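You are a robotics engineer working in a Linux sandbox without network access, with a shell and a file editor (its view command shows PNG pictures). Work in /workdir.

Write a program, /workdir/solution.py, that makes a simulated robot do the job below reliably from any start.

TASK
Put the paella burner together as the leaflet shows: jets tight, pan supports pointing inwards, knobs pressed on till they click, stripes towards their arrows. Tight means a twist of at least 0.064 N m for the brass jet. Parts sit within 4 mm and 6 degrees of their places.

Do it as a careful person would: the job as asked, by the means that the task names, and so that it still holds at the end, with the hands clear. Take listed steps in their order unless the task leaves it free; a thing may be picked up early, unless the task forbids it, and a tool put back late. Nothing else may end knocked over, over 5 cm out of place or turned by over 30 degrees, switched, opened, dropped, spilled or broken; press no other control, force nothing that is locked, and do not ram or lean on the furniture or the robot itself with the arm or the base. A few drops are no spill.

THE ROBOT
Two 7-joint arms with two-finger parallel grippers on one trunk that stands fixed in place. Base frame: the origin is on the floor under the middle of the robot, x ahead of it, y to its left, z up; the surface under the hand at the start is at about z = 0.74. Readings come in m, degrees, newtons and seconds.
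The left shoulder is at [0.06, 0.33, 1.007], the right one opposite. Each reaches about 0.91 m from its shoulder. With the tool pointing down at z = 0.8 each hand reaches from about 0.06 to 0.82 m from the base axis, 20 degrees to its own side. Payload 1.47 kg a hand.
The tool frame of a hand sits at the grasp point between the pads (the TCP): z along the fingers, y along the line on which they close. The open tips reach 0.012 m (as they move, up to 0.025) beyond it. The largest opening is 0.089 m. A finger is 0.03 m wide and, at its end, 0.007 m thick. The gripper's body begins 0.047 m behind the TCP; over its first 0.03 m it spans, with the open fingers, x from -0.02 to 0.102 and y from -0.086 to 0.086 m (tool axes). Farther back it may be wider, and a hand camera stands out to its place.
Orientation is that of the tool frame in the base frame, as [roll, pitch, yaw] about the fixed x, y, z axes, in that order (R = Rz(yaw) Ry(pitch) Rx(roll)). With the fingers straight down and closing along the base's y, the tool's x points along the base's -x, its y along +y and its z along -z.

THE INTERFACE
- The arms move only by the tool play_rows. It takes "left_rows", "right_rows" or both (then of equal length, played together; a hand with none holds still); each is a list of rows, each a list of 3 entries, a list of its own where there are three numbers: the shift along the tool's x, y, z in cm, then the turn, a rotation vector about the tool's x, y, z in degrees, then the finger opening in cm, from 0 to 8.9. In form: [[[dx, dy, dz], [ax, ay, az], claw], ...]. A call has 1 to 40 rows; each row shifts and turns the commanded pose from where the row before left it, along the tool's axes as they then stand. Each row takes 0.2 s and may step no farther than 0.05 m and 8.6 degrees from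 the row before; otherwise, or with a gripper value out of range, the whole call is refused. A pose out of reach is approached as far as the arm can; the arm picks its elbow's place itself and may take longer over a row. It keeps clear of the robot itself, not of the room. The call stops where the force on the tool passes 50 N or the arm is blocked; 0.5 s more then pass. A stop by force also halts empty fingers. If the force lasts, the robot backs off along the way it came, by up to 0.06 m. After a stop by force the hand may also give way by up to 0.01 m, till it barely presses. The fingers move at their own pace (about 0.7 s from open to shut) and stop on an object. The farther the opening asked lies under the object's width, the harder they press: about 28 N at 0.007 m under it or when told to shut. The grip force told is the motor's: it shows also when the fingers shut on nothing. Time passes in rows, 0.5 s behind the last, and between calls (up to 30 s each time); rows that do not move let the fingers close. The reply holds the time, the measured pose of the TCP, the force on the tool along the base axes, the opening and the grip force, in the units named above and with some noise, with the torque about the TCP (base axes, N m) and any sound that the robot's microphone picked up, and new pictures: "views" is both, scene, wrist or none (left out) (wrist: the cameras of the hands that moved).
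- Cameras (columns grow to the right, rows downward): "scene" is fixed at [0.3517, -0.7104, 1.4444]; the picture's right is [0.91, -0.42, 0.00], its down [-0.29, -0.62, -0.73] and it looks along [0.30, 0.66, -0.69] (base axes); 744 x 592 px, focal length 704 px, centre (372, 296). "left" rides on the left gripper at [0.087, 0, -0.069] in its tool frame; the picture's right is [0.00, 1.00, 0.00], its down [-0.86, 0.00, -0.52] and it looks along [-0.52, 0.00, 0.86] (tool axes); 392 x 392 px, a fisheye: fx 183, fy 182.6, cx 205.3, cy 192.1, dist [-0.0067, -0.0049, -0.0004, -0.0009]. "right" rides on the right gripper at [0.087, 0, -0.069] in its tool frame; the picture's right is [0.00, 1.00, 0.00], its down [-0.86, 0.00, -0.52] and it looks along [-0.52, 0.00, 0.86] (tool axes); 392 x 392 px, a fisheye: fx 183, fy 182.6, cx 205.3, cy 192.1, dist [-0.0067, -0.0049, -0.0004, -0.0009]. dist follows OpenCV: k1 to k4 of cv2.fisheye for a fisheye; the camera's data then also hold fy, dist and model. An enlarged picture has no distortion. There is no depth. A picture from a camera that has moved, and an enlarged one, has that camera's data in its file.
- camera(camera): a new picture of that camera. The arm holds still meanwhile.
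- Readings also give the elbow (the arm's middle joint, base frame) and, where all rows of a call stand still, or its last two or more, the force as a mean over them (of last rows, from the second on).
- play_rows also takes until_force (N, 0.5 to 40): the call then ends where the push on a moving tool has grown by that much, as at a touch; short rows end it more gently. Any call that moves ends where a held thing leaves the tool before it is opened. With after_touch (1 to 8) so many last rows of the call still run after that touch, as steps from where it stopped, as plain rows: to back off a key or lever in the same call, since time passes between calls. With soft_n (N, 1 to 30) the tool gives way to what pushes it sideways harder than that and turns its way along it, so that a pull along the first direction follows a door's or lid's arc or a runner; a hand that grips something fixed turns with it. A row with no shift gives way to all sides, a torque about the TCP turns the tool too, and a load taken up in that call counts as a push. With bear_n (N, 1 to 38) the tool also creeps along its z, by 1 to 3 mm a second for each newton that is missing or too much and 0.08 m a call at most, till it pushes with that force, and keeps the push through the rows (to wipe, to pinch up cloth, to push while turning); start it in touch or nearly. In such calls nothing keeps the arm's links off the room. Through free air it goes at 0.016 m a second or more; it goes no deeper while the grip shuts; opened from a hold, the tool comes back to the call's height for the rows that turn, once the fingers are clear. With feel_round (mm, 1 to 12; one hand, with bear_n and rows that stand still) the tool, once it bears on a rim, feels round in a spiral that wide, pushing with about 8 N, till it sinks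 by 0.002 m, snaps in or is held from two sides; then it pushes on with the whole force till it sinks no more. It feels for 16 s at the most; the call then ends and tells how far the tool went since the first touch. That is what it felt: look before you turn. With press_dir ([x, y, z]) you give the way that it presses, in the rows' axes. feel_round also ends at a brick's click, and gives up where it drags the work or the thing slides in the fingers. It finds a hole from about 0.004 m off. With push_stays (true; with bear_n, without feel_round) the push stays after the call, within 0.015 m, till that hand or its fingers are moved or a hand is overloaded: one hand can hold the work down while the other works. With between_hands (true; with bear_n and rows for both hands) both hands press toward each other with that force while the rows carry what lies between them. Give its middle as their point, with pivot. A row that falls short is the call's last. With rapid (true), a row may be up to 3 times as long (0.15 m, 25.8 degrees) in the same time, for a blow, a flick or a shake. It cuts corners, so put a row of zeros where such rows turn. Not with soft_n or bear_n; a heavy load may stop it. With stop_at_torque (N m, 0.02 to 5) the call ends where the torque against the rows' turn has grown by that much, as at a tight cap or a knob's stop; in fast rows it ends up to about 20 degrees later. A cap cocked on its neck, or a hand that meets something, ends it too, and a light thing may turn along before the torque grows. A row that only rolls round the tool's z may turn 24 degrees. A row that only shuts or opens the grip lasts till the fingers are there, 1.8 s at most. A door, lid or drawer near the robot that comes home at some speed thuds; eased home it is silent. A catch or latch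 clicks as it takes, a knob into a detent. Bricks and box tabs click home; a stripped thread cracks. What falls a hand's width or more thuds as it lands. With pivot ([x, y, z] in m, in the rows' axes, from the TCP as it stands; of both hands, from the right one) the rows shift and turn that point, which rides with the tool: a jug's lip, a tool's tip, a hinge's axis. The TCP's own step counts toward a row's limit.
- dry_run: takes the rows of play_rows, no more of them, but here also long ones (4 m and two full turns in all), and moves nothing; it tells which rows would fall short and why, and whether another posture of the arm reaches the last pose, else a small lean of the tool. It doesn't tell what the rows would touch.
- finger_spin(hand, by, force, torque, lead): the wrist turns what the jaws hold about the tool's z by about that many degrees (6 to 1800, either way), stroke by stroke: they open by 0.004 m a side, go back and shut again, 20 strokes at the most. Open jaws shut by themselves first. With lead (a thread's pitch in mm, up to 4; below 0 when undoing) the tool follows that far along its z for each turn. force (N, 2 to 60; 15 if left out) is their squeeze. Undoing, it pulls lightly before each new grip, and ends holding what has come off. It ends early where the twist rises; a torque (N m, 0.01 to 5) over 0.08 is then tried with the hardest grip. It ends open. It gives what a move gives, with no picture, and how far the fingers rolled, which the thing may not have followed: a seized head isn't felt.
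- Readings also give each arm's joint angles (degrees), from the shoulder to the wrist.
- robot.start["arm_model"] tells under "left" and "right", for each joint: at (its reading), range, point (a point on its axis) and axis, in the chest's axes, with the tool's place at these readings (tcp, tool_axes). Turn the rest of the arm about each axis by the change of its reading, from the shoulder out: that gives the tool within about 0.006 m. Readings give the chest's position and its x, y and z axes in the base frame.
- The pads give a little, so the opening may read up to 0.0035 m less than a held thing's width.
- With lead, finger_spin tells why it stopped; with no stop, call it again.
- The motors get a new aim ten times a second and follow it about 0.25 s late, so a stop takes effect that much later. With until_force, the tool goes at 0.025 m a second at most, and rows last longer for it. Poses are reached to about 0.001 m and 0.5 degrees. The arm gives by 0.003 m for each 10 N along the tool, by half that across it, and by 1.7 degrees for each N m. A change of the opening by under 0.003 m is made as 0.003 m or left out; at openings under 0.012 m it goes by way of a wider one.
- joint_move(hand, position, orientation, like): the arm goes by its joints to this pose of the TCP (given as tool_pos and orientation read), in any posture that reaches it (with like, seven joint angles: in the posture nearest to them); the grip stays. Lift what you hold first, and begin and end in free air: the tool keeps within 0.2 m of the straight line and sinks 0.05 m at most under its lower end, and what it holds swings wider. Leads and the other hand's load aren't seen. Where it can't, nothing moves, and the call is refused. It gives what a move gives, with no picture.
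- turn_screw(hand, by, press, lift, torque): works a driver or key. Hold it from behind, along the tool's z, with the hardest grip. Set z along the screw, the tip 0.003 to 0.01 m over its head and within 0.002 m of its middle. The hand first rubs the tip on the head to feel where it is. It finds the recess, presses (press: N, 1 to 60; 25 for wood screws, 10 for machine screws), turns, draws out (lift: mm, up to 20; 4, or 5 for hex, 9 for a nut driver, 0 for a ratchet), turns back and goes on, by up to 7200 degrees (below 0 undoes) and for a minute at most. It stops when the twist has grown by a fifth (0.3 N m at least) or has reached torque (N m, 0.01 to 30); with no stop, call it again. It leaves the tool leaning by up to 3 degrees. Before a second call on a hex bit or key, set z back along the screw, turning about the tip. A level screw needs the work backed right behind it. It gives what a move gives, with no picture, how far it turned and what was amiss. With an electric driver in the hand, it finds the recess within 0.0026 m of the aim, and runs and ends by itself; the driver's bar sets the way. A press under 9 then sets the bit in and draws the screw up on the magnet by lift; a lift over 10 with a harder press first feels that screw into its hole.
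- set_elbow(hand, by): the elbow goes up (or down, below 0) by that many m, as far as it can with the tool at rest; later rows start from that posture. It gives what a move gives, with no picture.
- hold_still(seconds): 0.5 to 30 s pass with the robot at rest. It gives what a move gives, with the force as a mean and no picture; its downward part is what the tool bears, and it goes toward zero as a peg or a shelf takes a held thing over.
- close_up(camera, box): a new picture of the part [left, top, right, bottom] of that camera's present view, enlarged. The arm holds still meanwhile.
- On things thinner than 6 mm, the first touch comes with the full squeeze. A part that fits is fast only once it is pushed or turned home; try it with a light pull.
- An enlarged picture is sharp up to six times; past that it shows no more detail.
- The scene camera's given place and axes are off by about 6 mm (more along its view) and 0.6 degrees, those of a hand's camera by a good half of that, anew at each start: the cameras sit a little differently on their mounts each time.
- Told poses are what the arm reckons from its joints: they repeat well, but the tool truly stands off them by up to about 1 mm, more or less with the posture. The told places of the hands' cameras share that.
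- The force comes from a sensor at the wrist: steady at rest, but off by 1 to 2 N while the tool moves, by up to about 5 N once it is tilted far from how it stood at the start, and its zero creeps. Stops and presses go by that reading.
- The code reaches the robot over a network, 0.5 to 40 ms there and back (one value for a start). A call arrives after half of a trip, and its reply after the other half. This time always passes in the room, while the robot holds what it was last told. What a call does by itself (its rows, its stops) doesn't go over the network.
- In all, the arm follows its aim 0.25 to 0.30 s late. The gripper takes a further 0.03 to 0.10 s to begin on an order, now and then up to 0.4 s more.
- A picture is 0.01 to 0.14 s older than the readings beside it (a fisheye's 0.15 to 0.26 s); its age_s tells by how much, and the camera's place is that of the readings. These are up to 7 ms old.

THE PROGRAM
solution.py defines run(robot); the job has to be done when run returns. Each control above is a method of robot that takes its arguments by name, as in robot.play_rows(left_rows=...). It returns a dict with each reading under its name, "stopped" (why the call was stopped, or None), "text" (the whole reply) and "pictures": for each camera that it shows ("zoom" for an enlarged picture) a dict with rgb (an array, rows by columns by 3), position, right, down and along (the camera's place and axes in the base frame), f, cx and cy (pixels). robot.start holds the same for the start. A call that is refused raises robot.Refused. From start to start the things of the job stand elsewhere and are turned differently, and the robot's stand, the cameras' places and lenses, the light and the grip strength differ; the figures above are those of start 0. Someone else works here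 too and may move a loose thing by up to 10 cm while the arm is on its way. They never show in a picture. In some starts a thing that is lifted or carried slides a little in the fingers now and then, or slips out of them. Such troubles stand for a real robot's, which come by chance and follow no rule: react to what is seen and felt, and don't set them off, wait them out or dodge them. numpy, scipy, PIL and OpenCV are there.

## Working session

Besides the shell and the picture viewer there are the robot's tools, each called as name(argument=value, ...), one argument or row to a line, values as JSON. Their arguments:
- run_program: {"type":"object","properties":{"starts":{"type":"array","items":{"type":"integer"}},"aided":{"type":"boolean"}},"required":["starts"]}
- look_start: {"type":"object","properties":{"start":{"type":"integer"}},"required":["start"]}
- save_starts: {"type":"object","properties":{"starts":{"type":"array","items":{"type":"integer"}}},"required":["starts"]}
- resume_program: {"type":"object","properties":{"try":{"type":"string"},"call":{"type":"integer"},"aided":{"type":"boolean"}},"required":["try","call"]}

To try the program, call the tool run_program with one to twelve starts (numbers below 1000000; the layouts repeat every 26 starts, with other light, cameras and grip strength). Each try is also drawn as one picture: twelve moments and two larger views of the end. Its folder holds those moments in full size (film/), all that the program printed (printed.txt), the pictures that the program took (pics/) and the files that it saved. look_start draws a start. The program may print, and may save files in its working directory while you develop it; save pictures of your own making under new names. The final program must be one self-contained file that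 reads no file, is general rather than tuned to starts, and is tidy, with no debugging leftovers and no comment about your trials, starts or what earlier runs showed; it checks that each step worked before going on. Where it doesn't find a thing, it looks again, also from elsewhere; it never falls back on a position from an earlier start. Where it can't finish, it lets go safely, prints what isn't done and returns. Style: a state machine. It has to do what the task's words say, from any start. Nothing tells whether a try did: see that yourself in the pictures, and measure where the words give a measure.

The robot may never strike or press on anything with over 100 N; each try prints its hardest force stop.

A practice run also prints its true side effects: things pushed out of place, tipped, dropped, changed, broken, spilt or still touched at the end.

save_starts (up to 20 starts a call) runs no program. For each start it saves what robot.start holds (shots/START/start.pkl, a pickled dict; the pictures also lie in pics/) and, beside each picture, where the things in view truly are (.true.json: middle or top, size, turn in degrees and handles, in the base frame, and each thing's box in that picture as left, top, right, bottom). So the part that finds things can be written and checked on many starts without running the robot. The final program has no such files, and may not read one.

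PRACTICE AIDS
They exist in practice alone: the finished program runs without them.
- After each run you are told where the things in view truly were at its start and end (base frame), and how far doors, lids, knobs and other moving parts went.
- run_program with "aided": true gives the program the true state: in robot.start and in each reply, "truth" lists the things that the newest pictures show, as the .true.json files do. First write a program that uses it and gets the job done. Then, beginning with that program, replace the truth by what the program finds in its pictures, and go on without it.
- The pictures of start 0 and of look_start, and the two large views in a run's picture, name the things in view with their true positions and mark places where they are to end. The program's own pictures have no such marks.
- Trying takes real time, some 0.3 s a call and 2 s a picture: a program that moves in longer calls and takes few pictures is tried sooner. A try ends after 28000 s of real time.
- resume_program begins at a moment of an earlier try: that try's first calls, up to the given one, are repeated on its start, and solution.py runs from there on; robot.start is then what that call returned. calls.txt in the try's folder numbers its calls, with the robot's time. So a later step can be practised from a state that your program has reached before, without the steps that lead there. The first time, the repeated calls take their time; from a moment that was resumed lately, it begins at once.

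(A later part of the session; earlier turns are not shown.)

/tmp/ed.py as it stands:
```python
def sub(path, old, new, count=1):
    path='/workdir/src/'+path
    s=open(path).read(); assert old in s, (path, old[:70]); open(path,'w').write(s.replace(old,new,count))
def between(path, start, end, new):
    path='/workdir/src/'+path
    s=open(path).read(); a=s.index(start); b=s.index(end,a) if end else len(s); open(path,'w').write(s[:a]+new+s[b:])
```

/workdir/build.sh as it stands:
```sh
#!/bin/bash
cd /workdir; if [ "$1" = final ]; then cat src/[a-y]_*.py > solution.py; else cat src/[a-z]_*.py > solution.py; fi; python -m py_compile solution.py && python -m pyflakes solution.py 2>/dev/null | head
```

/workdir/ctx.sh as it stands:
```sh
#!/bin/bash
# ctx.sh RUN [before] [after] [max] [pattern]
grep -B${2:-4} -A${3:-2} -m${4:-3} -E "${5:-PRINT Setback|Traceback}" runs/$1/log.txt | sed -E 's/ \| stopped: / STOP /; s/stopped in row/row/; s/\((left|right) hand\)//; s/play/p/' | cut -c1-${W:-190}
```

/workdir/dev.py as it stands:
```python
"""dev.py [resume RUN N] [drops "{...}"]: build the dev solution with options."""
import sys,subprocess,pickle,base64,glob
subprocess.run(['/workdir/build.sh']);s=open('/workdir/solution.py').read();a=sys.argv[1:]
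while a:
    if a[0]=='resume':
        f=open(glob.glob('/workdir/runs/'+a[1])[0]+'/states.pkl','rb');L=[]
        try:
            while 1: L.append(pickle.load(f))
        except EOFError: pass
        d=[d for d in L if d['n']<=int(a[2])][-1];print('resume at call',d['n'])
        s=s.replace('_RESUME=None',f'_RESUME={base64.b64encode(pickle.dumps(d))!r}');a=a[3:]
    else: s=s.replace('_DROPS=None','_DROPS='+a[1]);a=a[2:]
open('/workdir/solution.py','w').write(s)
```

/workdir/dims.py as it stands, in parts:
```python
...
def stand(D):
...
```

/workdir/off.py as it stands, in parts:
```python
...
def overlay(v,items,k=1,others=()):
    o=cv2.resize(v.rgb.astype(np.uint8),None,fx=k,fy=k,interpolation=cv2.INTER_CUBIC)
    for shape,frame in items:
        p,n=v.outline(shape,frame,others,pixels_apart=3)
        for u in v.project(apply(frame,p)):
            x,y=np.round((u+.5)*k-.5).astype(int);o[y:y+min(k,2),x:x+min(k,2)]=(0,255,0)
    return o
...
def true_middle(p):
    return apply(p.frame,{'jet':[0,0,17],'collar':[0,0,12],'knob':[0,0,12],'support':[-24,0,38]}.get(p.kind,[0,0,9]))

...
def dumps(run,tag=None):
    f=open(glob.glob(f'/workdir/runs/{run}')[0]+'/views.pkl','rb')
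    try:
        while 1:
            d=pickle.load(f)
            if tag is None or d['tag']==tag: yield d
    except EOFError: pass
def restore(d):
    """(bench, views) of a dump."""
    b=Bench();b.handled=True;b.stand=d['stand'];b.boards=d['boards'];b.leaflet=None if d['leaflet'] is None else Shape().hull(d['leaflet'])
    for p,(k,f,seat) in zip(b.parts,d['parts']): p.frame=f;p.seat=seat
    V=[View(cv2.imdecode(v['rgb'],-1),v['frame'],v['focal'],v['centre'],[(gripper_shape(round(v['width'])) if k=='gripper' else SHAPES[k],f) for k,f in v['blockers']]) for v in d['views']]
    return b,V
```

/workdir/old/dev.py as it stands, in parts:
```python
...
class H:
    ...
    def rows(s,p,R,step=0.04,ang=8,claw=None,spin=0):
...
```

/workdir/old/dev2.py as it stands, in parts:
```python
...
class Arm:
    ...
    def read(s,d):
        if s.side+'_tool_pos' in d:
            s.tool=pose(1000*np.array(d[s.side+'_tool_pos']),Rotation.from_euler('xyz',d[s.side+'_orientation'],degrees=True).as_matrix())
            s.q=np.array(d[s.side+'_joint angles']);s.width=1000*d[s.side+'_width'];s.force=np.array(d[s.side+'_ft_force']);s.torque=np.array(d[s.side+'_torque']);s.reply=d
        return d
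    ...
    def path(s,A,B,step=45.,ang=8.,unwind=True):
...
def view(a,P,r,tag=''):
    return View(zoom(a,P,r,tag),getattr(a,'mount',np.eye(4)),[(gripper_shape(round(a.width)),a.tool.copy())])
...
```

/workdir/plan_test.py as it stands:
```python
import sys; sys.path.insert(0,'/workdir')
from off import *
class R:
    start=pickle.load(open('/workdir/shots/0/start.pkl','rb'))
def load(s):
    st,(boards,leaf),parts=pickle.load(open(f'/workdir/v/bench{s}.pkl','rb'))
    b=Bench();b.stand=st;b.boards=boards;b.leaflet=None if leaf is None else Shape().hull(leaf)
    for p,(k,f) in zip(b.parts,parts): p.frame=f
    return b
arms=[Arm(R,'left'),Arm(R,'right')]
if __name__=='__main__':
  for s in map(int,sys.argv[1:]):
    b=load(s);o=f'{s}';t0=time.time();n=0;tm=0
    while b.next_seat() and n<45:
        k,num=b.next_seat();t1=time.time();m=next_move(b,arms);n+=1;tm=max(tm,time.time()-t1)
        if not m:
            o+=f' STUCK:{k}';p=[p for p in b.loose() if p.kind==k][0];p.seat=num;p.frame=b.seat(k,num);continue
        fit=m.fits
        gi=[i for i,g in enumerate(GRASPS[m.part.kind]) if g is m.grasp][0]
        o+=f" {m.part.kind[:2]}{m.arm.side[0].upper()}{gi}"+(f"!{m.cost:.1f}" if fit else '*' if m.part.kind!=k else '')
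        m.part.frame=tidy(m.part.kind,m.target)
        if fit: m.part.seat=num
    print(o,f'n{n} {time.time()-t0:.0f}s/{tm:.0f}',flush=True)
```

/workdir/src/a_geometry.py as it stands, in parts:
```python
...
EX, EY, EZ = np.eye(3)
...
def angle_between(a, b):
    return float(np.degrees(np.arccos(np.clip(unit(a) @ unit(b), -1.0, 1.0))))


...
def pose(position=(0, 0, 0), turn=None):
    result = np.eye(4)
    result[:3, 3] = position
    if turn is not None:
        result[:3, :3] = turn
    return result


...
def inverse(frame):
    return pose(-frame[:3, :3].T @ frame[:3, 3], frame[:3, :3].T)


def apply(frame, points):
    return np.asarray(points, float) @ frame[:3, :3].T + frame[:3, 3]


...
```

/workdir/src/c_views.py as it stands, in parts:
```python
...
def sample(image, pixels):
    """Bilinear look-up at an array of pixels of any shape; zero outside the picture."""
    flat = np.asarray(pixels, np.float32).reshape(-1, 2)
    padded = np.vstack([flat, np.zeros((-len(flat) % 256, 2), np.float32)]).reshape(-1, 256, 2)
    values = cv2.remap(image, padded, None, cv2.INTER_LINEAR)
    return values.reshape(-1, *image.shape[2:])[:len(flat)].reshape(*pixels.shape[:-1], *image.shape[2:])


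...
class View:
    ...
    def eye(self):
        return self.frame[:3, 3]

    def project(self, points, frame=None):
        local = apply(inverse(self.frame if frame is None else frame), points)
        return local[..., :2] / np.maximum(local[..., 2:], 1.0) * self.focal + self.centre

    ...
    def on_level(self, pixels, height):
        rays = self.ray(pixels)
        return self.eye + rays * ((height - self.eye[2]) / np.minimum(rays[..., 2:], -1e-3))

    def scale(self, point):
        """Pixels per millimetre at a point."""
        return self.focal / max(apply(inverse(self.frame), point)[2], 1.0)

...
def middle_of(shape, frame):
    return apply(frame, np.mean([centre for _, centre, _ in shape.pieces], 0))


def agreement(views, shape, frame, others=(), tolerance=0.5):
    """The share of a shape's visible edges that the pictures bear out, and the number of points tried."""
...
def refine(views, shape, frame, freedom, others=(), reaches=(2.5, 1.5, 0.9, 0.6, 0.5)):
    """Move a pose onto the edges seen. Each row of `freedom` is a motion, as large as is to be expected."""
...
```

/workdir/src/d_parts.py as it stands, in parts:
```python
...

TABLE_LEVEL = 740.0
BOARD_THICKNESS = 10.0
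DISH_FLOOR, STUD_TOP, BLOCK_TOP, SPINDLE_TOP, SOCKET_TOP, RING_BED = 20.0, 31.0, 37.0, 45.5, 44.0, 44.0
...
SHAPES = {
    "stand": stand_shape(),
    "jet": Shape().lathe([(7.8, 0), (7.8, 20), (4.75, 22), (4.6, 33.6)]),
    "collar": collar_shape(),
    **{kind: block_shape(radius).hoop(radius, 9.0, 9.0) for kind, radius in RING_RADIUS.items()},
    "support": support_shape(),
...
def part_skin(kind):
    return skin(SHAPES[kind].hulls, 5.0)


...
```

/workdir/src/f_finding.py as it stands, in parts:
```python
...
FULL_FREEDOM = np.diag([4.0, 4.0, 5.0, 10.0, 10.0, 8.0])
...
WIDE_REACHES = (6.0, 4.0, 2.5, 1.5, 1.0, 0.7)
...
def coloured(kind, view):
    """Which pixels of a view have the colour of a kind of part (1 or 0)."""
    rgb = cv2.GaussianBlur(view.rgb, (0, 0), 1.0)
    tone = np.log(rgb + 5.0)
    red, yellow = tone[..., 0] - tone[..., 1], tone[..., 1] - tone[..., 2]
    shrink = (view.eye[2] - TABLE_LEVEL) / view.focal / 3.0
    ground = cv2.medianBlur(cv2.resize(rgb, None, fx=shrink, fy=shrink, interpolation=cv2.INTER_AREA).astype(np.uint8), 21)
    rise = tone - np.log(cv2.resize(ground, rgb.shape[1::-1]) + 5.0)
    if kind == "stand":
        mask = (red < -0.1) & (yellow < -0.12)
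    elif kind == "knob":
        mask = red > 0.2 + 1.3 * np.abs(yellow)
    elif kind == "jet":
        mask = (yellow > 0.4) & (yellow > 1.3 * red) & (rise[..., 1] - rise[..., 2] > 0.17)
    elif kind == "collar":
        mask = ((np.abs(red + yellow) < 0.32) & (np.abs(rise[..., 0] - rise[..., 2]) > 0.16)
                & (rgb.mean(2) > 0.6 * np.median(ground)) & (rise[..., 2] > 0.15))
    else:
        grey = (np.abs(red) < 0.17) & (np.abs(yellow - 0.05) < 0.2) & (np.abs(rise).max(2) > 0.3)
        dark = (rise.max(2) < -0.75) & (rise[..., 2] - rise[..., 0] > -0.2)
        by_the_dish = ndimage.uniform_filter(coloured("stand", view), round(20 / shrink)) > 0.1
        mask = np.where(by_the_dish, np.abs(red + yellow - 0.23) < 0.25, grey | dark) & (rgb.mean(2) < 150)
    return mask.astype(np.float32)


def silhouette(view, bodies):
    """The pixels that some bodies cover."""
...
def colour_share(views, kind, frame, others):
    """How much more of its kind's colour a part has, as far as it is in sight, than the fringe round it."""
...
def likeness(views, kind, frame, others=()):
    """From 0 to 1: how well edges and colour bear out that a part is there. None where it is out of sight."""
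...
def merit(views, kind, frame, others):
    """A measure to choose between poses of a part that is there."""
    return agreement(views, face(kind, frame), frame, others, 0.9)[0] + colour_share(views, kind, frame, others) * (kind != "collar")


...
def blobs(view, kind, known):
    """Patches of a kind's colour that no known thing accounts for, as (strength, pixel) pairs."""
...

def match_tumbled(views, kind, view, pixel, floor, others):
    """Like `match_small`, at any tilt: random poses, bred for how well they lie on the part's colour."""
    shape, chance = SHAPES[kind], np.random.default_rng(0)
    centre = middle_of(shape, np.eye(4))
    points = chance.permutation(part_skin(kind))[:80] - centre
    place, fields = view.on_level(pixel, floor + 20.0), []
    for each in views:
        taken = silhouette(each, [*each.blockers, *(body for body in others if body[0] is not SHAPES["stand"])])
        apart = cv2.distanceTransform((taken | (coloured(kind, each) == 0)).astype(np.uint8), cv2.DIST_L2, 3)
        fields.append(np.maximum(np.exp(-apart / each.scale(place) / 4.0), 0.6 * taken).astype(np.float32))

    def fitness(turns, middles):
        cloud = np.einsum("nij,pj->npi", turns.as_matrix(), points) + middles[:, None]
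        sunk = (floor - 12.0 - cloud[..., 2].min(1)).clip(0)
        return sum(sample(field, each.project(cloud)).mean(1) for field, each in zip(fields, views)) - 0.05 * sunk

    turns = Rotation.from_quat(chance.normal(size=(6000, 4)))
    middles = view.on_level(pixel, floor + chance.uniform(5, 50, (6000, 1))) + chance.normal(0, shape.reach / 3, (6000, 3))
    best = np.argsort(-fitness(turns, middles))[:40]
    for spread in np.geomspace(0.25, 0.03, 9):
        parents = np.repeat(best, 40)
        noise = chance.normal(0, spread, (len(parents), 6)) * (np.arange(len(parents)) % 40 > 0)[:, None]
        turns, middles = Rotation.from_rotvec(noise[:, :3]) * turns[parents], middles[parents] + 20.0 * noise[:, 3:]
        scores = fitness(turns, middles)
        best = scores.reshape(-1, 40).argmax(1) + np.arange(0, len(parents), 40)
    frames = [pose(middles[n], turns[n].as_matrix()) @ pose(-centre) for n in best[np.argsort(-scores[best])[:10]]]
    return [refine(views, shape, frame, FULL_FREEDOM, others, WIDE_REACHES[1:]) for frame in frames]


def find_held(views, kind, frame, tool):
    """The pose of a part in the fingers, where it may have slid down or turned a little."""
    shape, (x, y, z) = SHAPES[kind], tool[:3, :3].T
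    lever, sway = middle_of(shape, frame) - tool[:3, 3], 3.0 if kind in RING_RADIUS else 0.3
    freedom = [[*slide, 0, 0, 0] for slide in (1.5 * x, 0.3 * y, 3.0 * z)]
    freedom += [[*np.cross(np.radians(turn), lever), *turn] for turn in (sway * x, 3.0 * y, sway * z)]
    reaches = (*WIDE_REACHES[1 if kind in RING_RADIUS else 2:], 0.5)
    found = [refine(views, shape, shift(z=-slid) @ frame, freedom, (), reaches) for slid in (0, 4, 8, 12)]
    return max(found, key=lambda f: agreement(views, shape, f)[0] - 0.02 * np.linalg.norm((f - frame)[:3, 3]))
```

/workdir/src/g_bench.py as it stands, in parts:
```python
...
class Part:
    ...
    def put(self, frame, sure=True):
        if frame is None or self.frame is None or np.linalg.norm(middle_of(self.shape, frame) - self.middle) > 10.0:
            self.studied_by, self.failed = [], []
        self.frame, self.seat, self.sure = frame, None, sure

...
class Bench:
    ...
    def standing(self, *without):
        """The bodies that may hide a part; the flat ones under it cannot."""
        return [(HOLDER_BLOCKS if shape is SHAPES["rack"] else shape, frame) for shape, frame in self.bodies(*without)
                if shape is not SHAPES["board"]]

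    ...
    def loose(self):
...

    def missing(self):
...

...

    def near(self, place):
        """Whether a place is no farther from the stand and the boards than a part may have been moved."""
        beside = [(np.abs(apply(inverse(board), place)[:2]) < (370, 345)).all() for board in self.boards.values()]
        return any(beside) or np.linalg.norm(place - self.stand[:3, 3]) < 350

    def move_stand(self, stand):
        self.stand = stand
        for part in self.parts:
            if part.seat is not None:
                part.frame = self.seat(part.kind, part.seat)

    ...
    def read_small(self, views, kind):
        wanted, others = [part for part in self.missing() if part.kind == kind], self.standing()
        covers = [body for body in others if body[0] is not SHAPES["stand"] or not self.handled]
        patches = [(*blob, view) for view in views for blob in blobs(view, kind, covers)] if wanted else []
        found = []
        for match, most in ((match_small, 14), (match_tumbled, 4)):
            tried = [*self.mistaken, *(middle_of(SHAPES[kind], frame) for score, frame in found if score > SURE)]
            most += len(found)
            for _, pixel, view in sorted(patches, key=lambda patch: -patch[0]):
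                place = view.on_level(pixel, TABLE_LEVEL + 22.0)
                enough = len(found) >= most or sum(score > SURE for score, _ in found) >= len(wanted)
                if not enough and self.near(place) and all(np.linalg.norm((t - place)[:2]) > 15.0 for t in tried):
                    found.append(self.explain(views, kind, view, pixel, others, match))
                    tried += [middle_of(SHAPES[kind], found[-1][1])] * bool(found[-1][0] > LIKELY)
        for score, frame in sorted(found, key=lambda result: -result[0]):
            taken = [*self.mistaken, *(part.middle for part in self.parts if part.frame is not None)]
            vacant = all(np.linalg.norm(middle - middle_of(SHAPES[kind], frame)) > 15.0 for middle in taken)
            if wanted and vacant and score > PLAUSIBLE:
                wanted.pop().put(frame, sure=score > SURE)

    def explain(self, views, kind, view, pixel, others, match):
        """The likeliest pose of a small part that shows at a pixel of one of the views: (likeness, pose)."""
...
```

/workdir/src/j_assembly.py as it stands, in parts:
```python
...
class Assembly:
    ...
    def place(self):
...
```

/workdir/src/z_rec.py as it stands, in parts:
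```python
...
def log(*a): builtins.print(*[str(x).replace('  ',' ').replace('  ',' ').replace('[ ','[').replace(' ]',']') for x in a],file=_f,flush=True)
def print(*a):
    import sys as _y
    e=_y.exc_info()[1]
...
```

View /workdir/v/a.png

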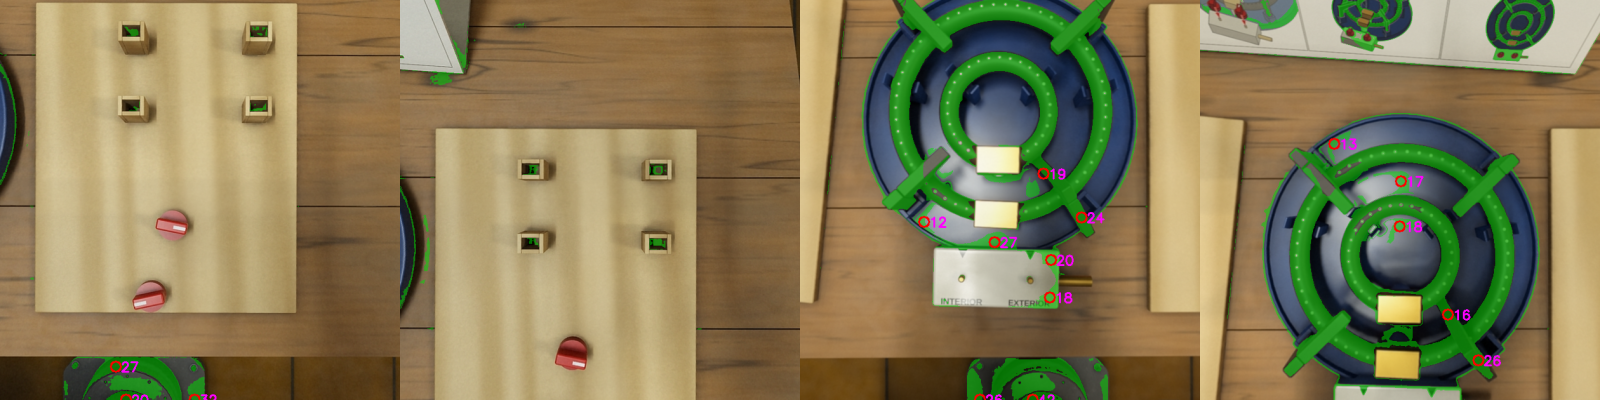

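```bash
cd /workdir && cat > /tmp/e3.py <<'E'
exec(open('/tmp/ed.py').read())
sub('d_parts.py','TABLE_LEVEL = 740.0\n','TABLE_LEVEL, TABLE_EDGE = 740.0, 345.0\n')
between('g_bench.py','    def near(self, place):','    def move_stand','''    def near(self, place):
        """Whether a place is on the table, as near to the stand or a board as a part may have been moved."""
        beside = [(np.abs(apply(inverse(board), place)[:2]) < (370, 345)).all() for board in self.boards.values()]
        return place[0] > TABLE_EDGE and (any(beside) or np.linalg.norm(place - self.stand[:3, 3]) < 350)

''')
E
python /tmp/e3.py; cat > /tmp/d3.py <<'E'
import sys; sys.path.insert(0,'/workdir')
from plan_test import *
CASES={17:('support',(678,31,769)),2:('support',(639,61,780)),4:('support',(702,-137,783)),5:('support',(564,6,786))}
for s in map(int,sys.argv[1:]):
    k,true=CASES[s];L=open(f'runs/026_start{s}/log.txt').read();import re
    n0=int(re.findall(r'#(\d+)',L[:L.rindex('slipped')])[-1])
    for d in [d for d in dumps(f'026_start{s}','parts') if d['n']>n0][:2]:
        b,V=restore(d)
        for p in b.loose():
            if p.kind==k: p.put(None)
        p=b.missing()[0];t0=time.time();b.read_small(V,k)
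        o=f"{s} {len(V)}v {time.time()-t0:.0f}s "
        if p.frame is None: print(o,'none');continue
        e=true_middle(p)-true;o+=f"err {e} t{angle_between(p.frame[:3,2],EZ):.0f} like {likeness(V,k,p.frame,b.standing(p)):.2f}"
        print(o,flush=True)
        from PIL import Image
        vs=sorted(V,key=lambda v:np.linalg.norm(v.project(np.array(true))-315))[:2]
        crop=lambda v:cv2.getRectSubPix(overlay(v,[(p.shape,p.frame)],2,b.standing(p)),(380,380),tuple(map(float,2*v.project(np.array(true)))))
        if len(V)==2: Image.fromarray(np.vstack([crop(v) for v in vs])).save(f'v/t{s}.png')
E
export OMP_NUM_THREADS=1; rm -f v/t[0-9]*.png; (timeout 550 python /tmp/d3.py 17 4 > /tmp/o1 & timeout 550 python /tmp/d3.py 2 5 > /tmp/o2; wait) 2>&1; cat /tmp/o1 /tmp/o2; python -c "
import glob,numpy as np
from PIL import Image
Image.fromarray(np.hstack([np.array(Image.open(f)) for f in sorted(glob.glob('v/t[0-9]*.png'))])).save('v/a.png')"
```

```text
17 2v 26s  none
17 6v 142s err [-87.9 -68.7   2.7] t90 like 0.37
4 2v 35s err [-0.1  4.7 -5. ] t30 like 0.33
4 6v 200s  none
2 2v 31s err [ 149.1 -171.3   64.1] t163 like 0.58
2 6v 210s err [-84.7 -15.8  28.7] t90 like 0.43
5 2v 21s err [18.6 -6.6 17.5] t25 like 0.40
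5 6v 153s err [  68.4 -303.    -4.3] t90 like 0.34
```

View /workdir/v/a.png

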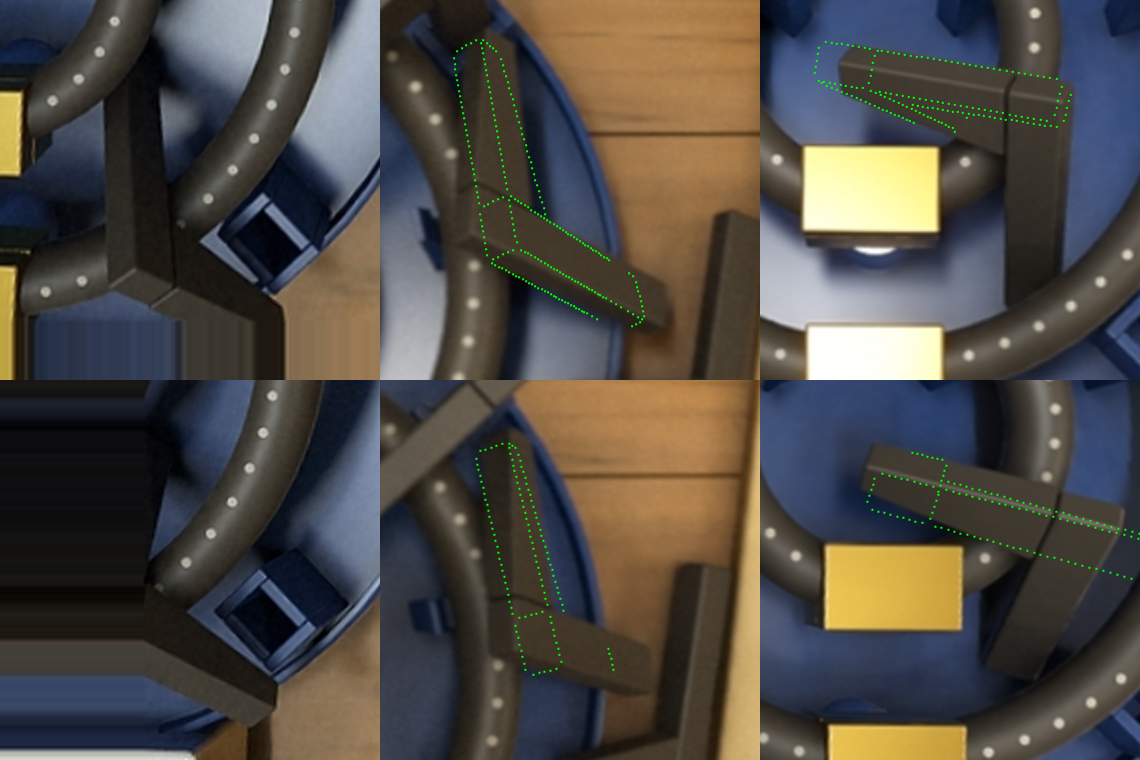

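```bash
cd /workdir
cat > /tmp/e4.py <<'E'
exec(open('/tmp/ed.py').read())
between('f_finding.py','def match_tumbled','def find_held','''def match_tumbled(views, kind, view, pixel, floor, others):
    """Like `match_small`, at any tilt: random poses, bred for how well they lie on the colour and cover it."""
    shape, chance = SHAPES[kind], np.random.default_rng(0)
    centre = middle_of(shape, np.eye(4))
    points = chance.permutation(part_skin(kind))[:80] - centre
    place, clues = view.on_level(pixel, floor + 20.0), []
    for each in sorted(views, key=lambda each: np.linalg.norm(each.project(place) - each.centre))[:3]:
        taken = silhouette(each, [*each.blockers, *(body for body in others if body[0] is not SHAPES["stand"])])
        free = ndimage.binary_opening((coloured(kind, each) > 0) & ~taken, iterations=round(1.5 * each.scale(place)))
        spots = np.argwhere(free)[:, ::-1]
        spots = spots[np.linalg.norm(spots - each.project(place), axis=1) < 2 * shape.reach * each.scale(place)]
        if len(spots):
            field = np.exp(-ndimage.distance_transform_edt(taken | ~free) / each.scale(place) / 4.0)
            clues.append((each, np.maximum(field - 0.6, taken - 1.0).astype(np.float32), chance.permutation(spots)[:40]))

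    def fitness(turns, middles):
        cloud = np.einsum("nij,pj->npi", turns.as_matrix(), points) + middles[:, None]
        total = -0.1 * (floor - 12.0 - cloud[..., 2].min(1)).clip(0)
        for each, field, spots in clues:
            pixels = each.project(cloud).astype(np.float32)
            apart = np.stack([np.hypot(*(pixels[:, :40] - spot).T).min(0) for spot in spots.astype(np.float32)])
            total += sample(field, pixels).mean(1) + np.exp(-(apart / each.scale(place) / 9.0) ** 2).mean(0)
        return total

    turns = Rotation.from_quat(chance.normal(size=(6000, 4)))
    middles = view.on_level(pixel, floor + chance.uniform(5, 50, (6000, 1))) + chance.normal(0, shape.reach / 3, (6000, 3))
    best = np.argsort(-fitness(turns, middles))[:40]
    for spread in np.geomspace(0.3, 0.03, 12):
        parents = np.repeat(best, 40)
        noise = chance.normal(0, spread, (len(parents), 6)) * (np.arange(len(parents)) % 40 > 0)[:, None]
        turns, middles = Rotation.from_rotvec(noise[:, :3]) * turns[parents], middles[parents] + 20.0 * noise[:, 3:]
        scores = fitness(turns, middles)
        best = scores.reshape(-1, 40).argmax(1) + np.arange(0, len(parents), 40)
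    frames = [pose(middles[n], turns[n].as_matrix()) @ pose(-centre) for n in best[np.argsort(-scores[best])[:10]]]
    return [refine(views, shape, frame, FULL_FREEDOM, others, WIDE_REACHES[1:]) for frame in frames]


''')
E
cp src/f_finding.py /tmp/f_old.py; python /tmp/e4.py
cat > /tmp/d5.py <<'E'
import sys,re; sys.path.insert(0,'/workdir')
from plan_test import *
CASES={17:((678,31,769),53),2:((639,61,780),36),4:((702,-137,783),50),5:((564,6,786),None)}
k='support'
for s in map(int,sys.argv[1:]):
    true,tt=CASES[s];L=open(f'runs/026_start{s}/log.txt').read()
    n0=int(re.findall(r'#(\d+)',L[:L.rindex('slipped')])[-1]);o=f'{s} true tilt {tt}:'
    for d in [d for d in dumps(f'026_start{s}','parts') if d['n']>n0][:4]:
        b,V=restore(d)
        for p in b.loose():
            if p.kind==k: p.put(None)
        others=b.standing();P=sorted([(*bl,v) for v in V for bl in blobs(v,k,others[1:]) if b.near(v.on_level(bl[1],762))],key=lambda p:-p[0])
        i=next((i for i,(_,px,v) in enumerate(P) if np.linalg.norm((v.on_level(px,780)-true)[:2])<45),None)
        if i is None: o+=' | no blob';continue
        t0=time.time();sc,f=b.explain(V,k,P[i][2],P[i][1],others,match_tumbled)
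        o+=f" | {len(V)}v #{i} e{np.linalg.norm(apply(f,[-24,0,38])-true):.0f} t{angle_between(f[:3,2],EZ):.0f} l{sc:.2f} {time.time()-t0:.0f}s"
    print(o,flush=True)
E
export OMP_NUM_THREADS=1; (timeout 550 python /tmp/d5.py 17 4 > /tmp/o1 & timeout 550 python /tmp/d5.py 2 5 > /tmp/o2; wait) 2>&1; cat /tmp/o1 /tmp/o2
```

```text
17 true tilt 53: | 2v #5 e2 t53 l0.61 3s | 6v #6 e8 t36 l0.83 8s | 6v #3 e1 t54 l0.97 8s | 6v #0 e19 t30 l0.26 8s
4 true tilt 50: | 2v #1 e10 t62 l0.25 3s | 6v #2 e10 t61 l0.34 9s | 6v #2 e17 t65 l0.21 9s | 6v #4 e41 t107 l0.21 8s
2 true tilt 36: | 2v #0 e36 t79 l0.10 3s | 6v #5 e8 t60 l0.52 8s | 6v #0 e15 t93 l0.29 8s | 6v #3 e10 t54 l0.52 9s
5 true tilt None: | 2v #1 e3 t38 l0.89 3s | 6v #0 e3 t35 l0.82 8s | 6v #0 e2 t36 l0.67 8s | 6v #0 e2 t37 l0.83 8s
```

```bash
cd /workdir && cat > /tmp/d6.py <<'E'
import sys,re; sys.path.insert(0,'/workdir')
from plan_test import *
from PIL import Image
CASES={17:((678,31,769),53),2:((639,61,780),36),4:((702,-137,783),50),5:((564,6,786),None)}
k='support';rows=[]
for s in (2,4):
    true,tt=CASES[s];L=open(f'runs/026_start{s}/log.txt').read();true=np.array(true,float)
    n0=int(re.findall(r'#(\d+)',L[:L.rindex('slipped')])[-1])
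    d=[d for d in dumps(f'026_start{s}','parts') if d['n']>n0][1]
    b,V=restore(d)
    for p in b.loose():
        if p.kind==k: p.put(None)
    others=b.standing();P=sorted([(*bl,v) for v in V for bl in blobs(v,k,others[1:]) if np.linalg.norm((v.on_level(bl[1],780)-true)[:2])<45],key=lambda p:-p[0])
    F=match_tumbled(V,k,P[0][2],P[0][1],760,others)
    print([(round(np.linalg.norm(apply(f,[-24,0,38])-true)),round(angle_between(f[:3,2],EZ)),round(agreement(V,SHAPES[k],f,others,.9)[0],2),round(colour_share(V,k,f,others),2)) for f in F])
    f=max(F,key=lambda f:merit(V,k,f,others));row=[]
    for v in sorted(V,key=lambda v:np.linalg.norm(v.project(true)-315))[:3]:
        im=overlay(v,[(SHAPES[k],f)],2,others);m=cv2.resize(coloured(k,v),None,fx=2,fy=2)>0.5;im[m,0]=np.minimum(im[m,0].astype(int)+50,255)
        row.append(cv2.getRectSubPix(im,(330,330),tuple(map(float,2*v.project(true)))))
    rows.append(np.hstack(row))
Image.fromarray(np.vstack(rows)).save('v/a.png')
E
python /tmp/d6.py
```

```text
[(9, 67, 0.5, 0.48), (9, 63, 0.48, 0.5), (7, 63, 0.49, 0.49), (12, 68, 0.51, 0.45), (10, 42, 0.54, 0.58), (9, 67, 0.41, 0.51), (6, 63, 0.44, 0.5), (13, 68, 0.55, 0.49), (10, 42, 0.56, 0.58), (8, 46, 0.56, 0.51)]
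[(21, 134, 0.35, 0.3), (21, 111, 0.26, 0.13), (32, 91, 0.06, 0.11), (23, 118, 0.25, 0.17), (29, 115, 0.3, 0.14), (20, 114, 0.26, 0.09), (28, 140, 0.32, 0.31), (23, 116, 0.28, 0.1), (29, 114, 0.29, 0.14), (24, 67, 0.08, 0.12)]
```

View /workdir/v/a.png

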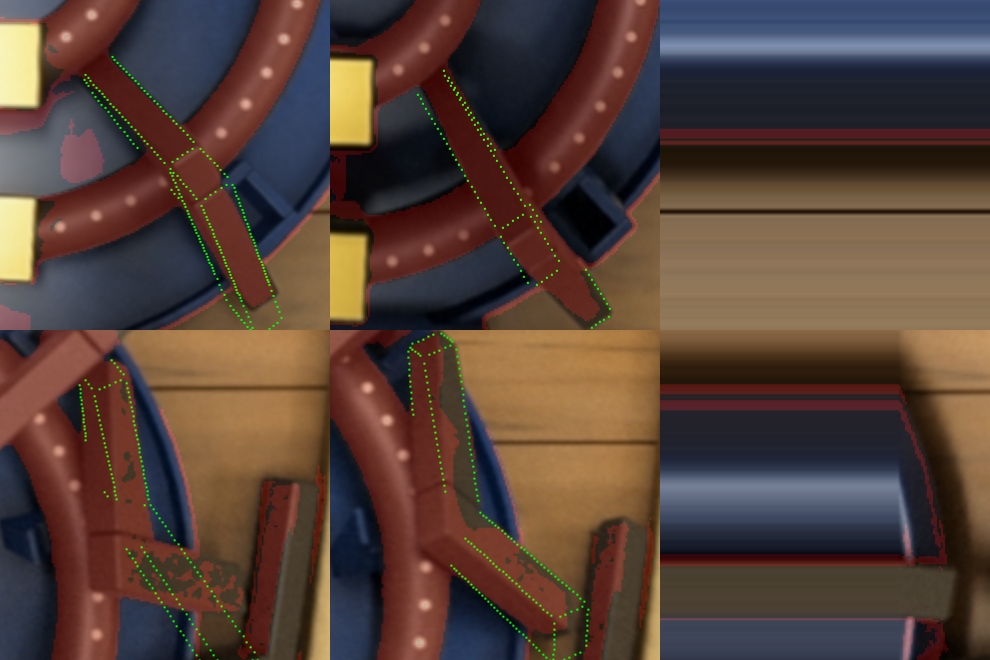

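```bash
cd /workdir && cat > /tmp/e5.py <<'E'
exec(open('/tmp/ed.py').read())
sub('f_finding.py','np.abs(red + yellow - 0.23) < 0.25','np.abs(red + yellow - 0.29) < 0.31')
sub('g_bench.py','((match_small, 14), (match_tumbled, 4))','((match_small, 7 if kind == "support" else 14), (match_tumbled, 7))')
E
python /tmp/e5.py; export OMP_NUM_THREADS=1; (timeout 550 python /tmp/d5.py 17 4 > /tmp/o1 & timeout 550 python /tmp/d5.py 2 5 > /tmp/o2; wait) 2>&1; cat /tmp/o1 /tmp/o2; echo "--- 17"; grep -E '^(FORCED|PRINT|==)' runs/026_start17/log.txt | head -22 | cut -c1-100 | sed 's/PRINT Setback: the/!/'; W=170 ./ctx.sh 026_start17 5 0 1 'does not go down'
```

```text
17 true tilt 53: | 2v #11 e2 t53 l0.60 3s | 6v #18 e0 t53 l0.96 8s | 6v #18 e1 t54 l0.97 8s | 6v #16 e42 t65 l0.27 8s
4 true tilt 50: | 2v #1 e23 t140 l0.32 3s | 6v #0 e31 t53 l0.16 9s | 6v #1 e14 t69 l0.37 9s | 6v #2 e9 t79 l0.44 8s
2 true tilt 36: | 2v #1 e32 t103 l0.13 3s | 6v #5 e25 t56 l0.25 8s | 6v #0 e16 t100 l0.28 8s | 6v #3 e40 t75 l0.17 9s
5 true tilt None: | 2v #1 e3 t38 l0.89 3s | 6v #5 e3 t35 l0.82 8s | 6v #4 e2 t36 l0.68 8s | 6v #6 e2 t37 l0.83 8s
--- 17
== 135s PICK jet right g14 cost 2.7 fits False -> [605.5 -140.5 757.8] t90 h140
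== 194s PICK jet left g4 cost 1.5 fits False -> [564.4 345.8 767.] t0 h37
FORCED DROP jet [592.8 -15.4 889.5]
! part slipped out of the left hand.
== 259s PICK jet right g8 cost 2.7 fits False -> [605.5 -140.5 757.8] t90 h140
== 318s PICK jet left g4 cost 1.5 fits False -> [564.4 345.8 767.] t0 h37
== 370s PICK jet left g0 cost 0.0 fits True -> [670.9 82.9 777.] t0 h-28
== 538s PICK support right g17 cost 4.3 fits False -> [612.1 180.3 798.] t0 h-43
FORCED DROP support [647. 94.5 932.6]
! part slipped out of the right hand.
== 583s PICK jet right g10 cost 3.2 fits False -> [642.1 -191.7 757.8] t90 h140
== 646s PICK jet left g4 cost 1.5 fits False -> [564.4 345.8 767.] t0 h37
== 695s PICK jet left g0 cost 0.0 fits True -> [623.9 81. 777.] t0 h-28
! jet does not go down to its place.
== 763s PICK jet left g2 cost 1.1 fits False -> [544.5 520.7 767.] t0 h22
== 808s PICK jet left g0 cost 0.0 fits True -> [623.9 81. 777.] t0 h-28
! jet does not go down to its place.
== 880s PICK jet left g2 cost 1.1 fits False -> [544.5 520.7 767.] t0 h22
== 927s PICK jet left g1 cost 1.1 fits False -> [633.9 530.9 767.] t0 h22
== 976s PICK jet left g0 cost 0.0 fits True -> [623.9 81. 777.] t0 h-28
== 1128s PICK collar left g0 cost 0.0 fits True -> [670.9 82.9 772.] t0 h-13
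FORCED DROP collar [658.9 136. 885.9]
 #304 733s l p4  [623.9 81. 886.4] q [-13 45 53 84 -37 70 17] w16.0 f [-0.2 -0.3 0.3] 
 #305 736s l p9 until=3.0 [623.9 81.2 855.3] q [-13 46 51 86 -38 65 18] w16.0 f [-0.1 -0.3 0.4] 
 STAND [-0.2 0.1 -0.] agree [0.89, 397.0]
 HOLD d [-0.4 0. 0.6] r [0. -0.3 0.] agree [0.62, 135.0] nominal: [624.1 81.2 841.6] t1 h-27 TRUTH d[-0.1 -0.2 -1.6] t1 y13.0
 #309 738s l p12 until=3.0 [624.6 80.6 842.4] q [-12 47 50 87 -39 64 18] w16.0 f [-0.1 -0.5 0.8] row 5 : TOUCH; 
PRINT Setback: the jet does not go down to its place.
```

```bash
cd /workdir && sed -i 's/np.abs(red + yellow - 0.29) < 0.31/np.abs(red + yellow - 0.24) < 0.26/' src/f_finding.py && python dev.py
```

```text
(no output)
```

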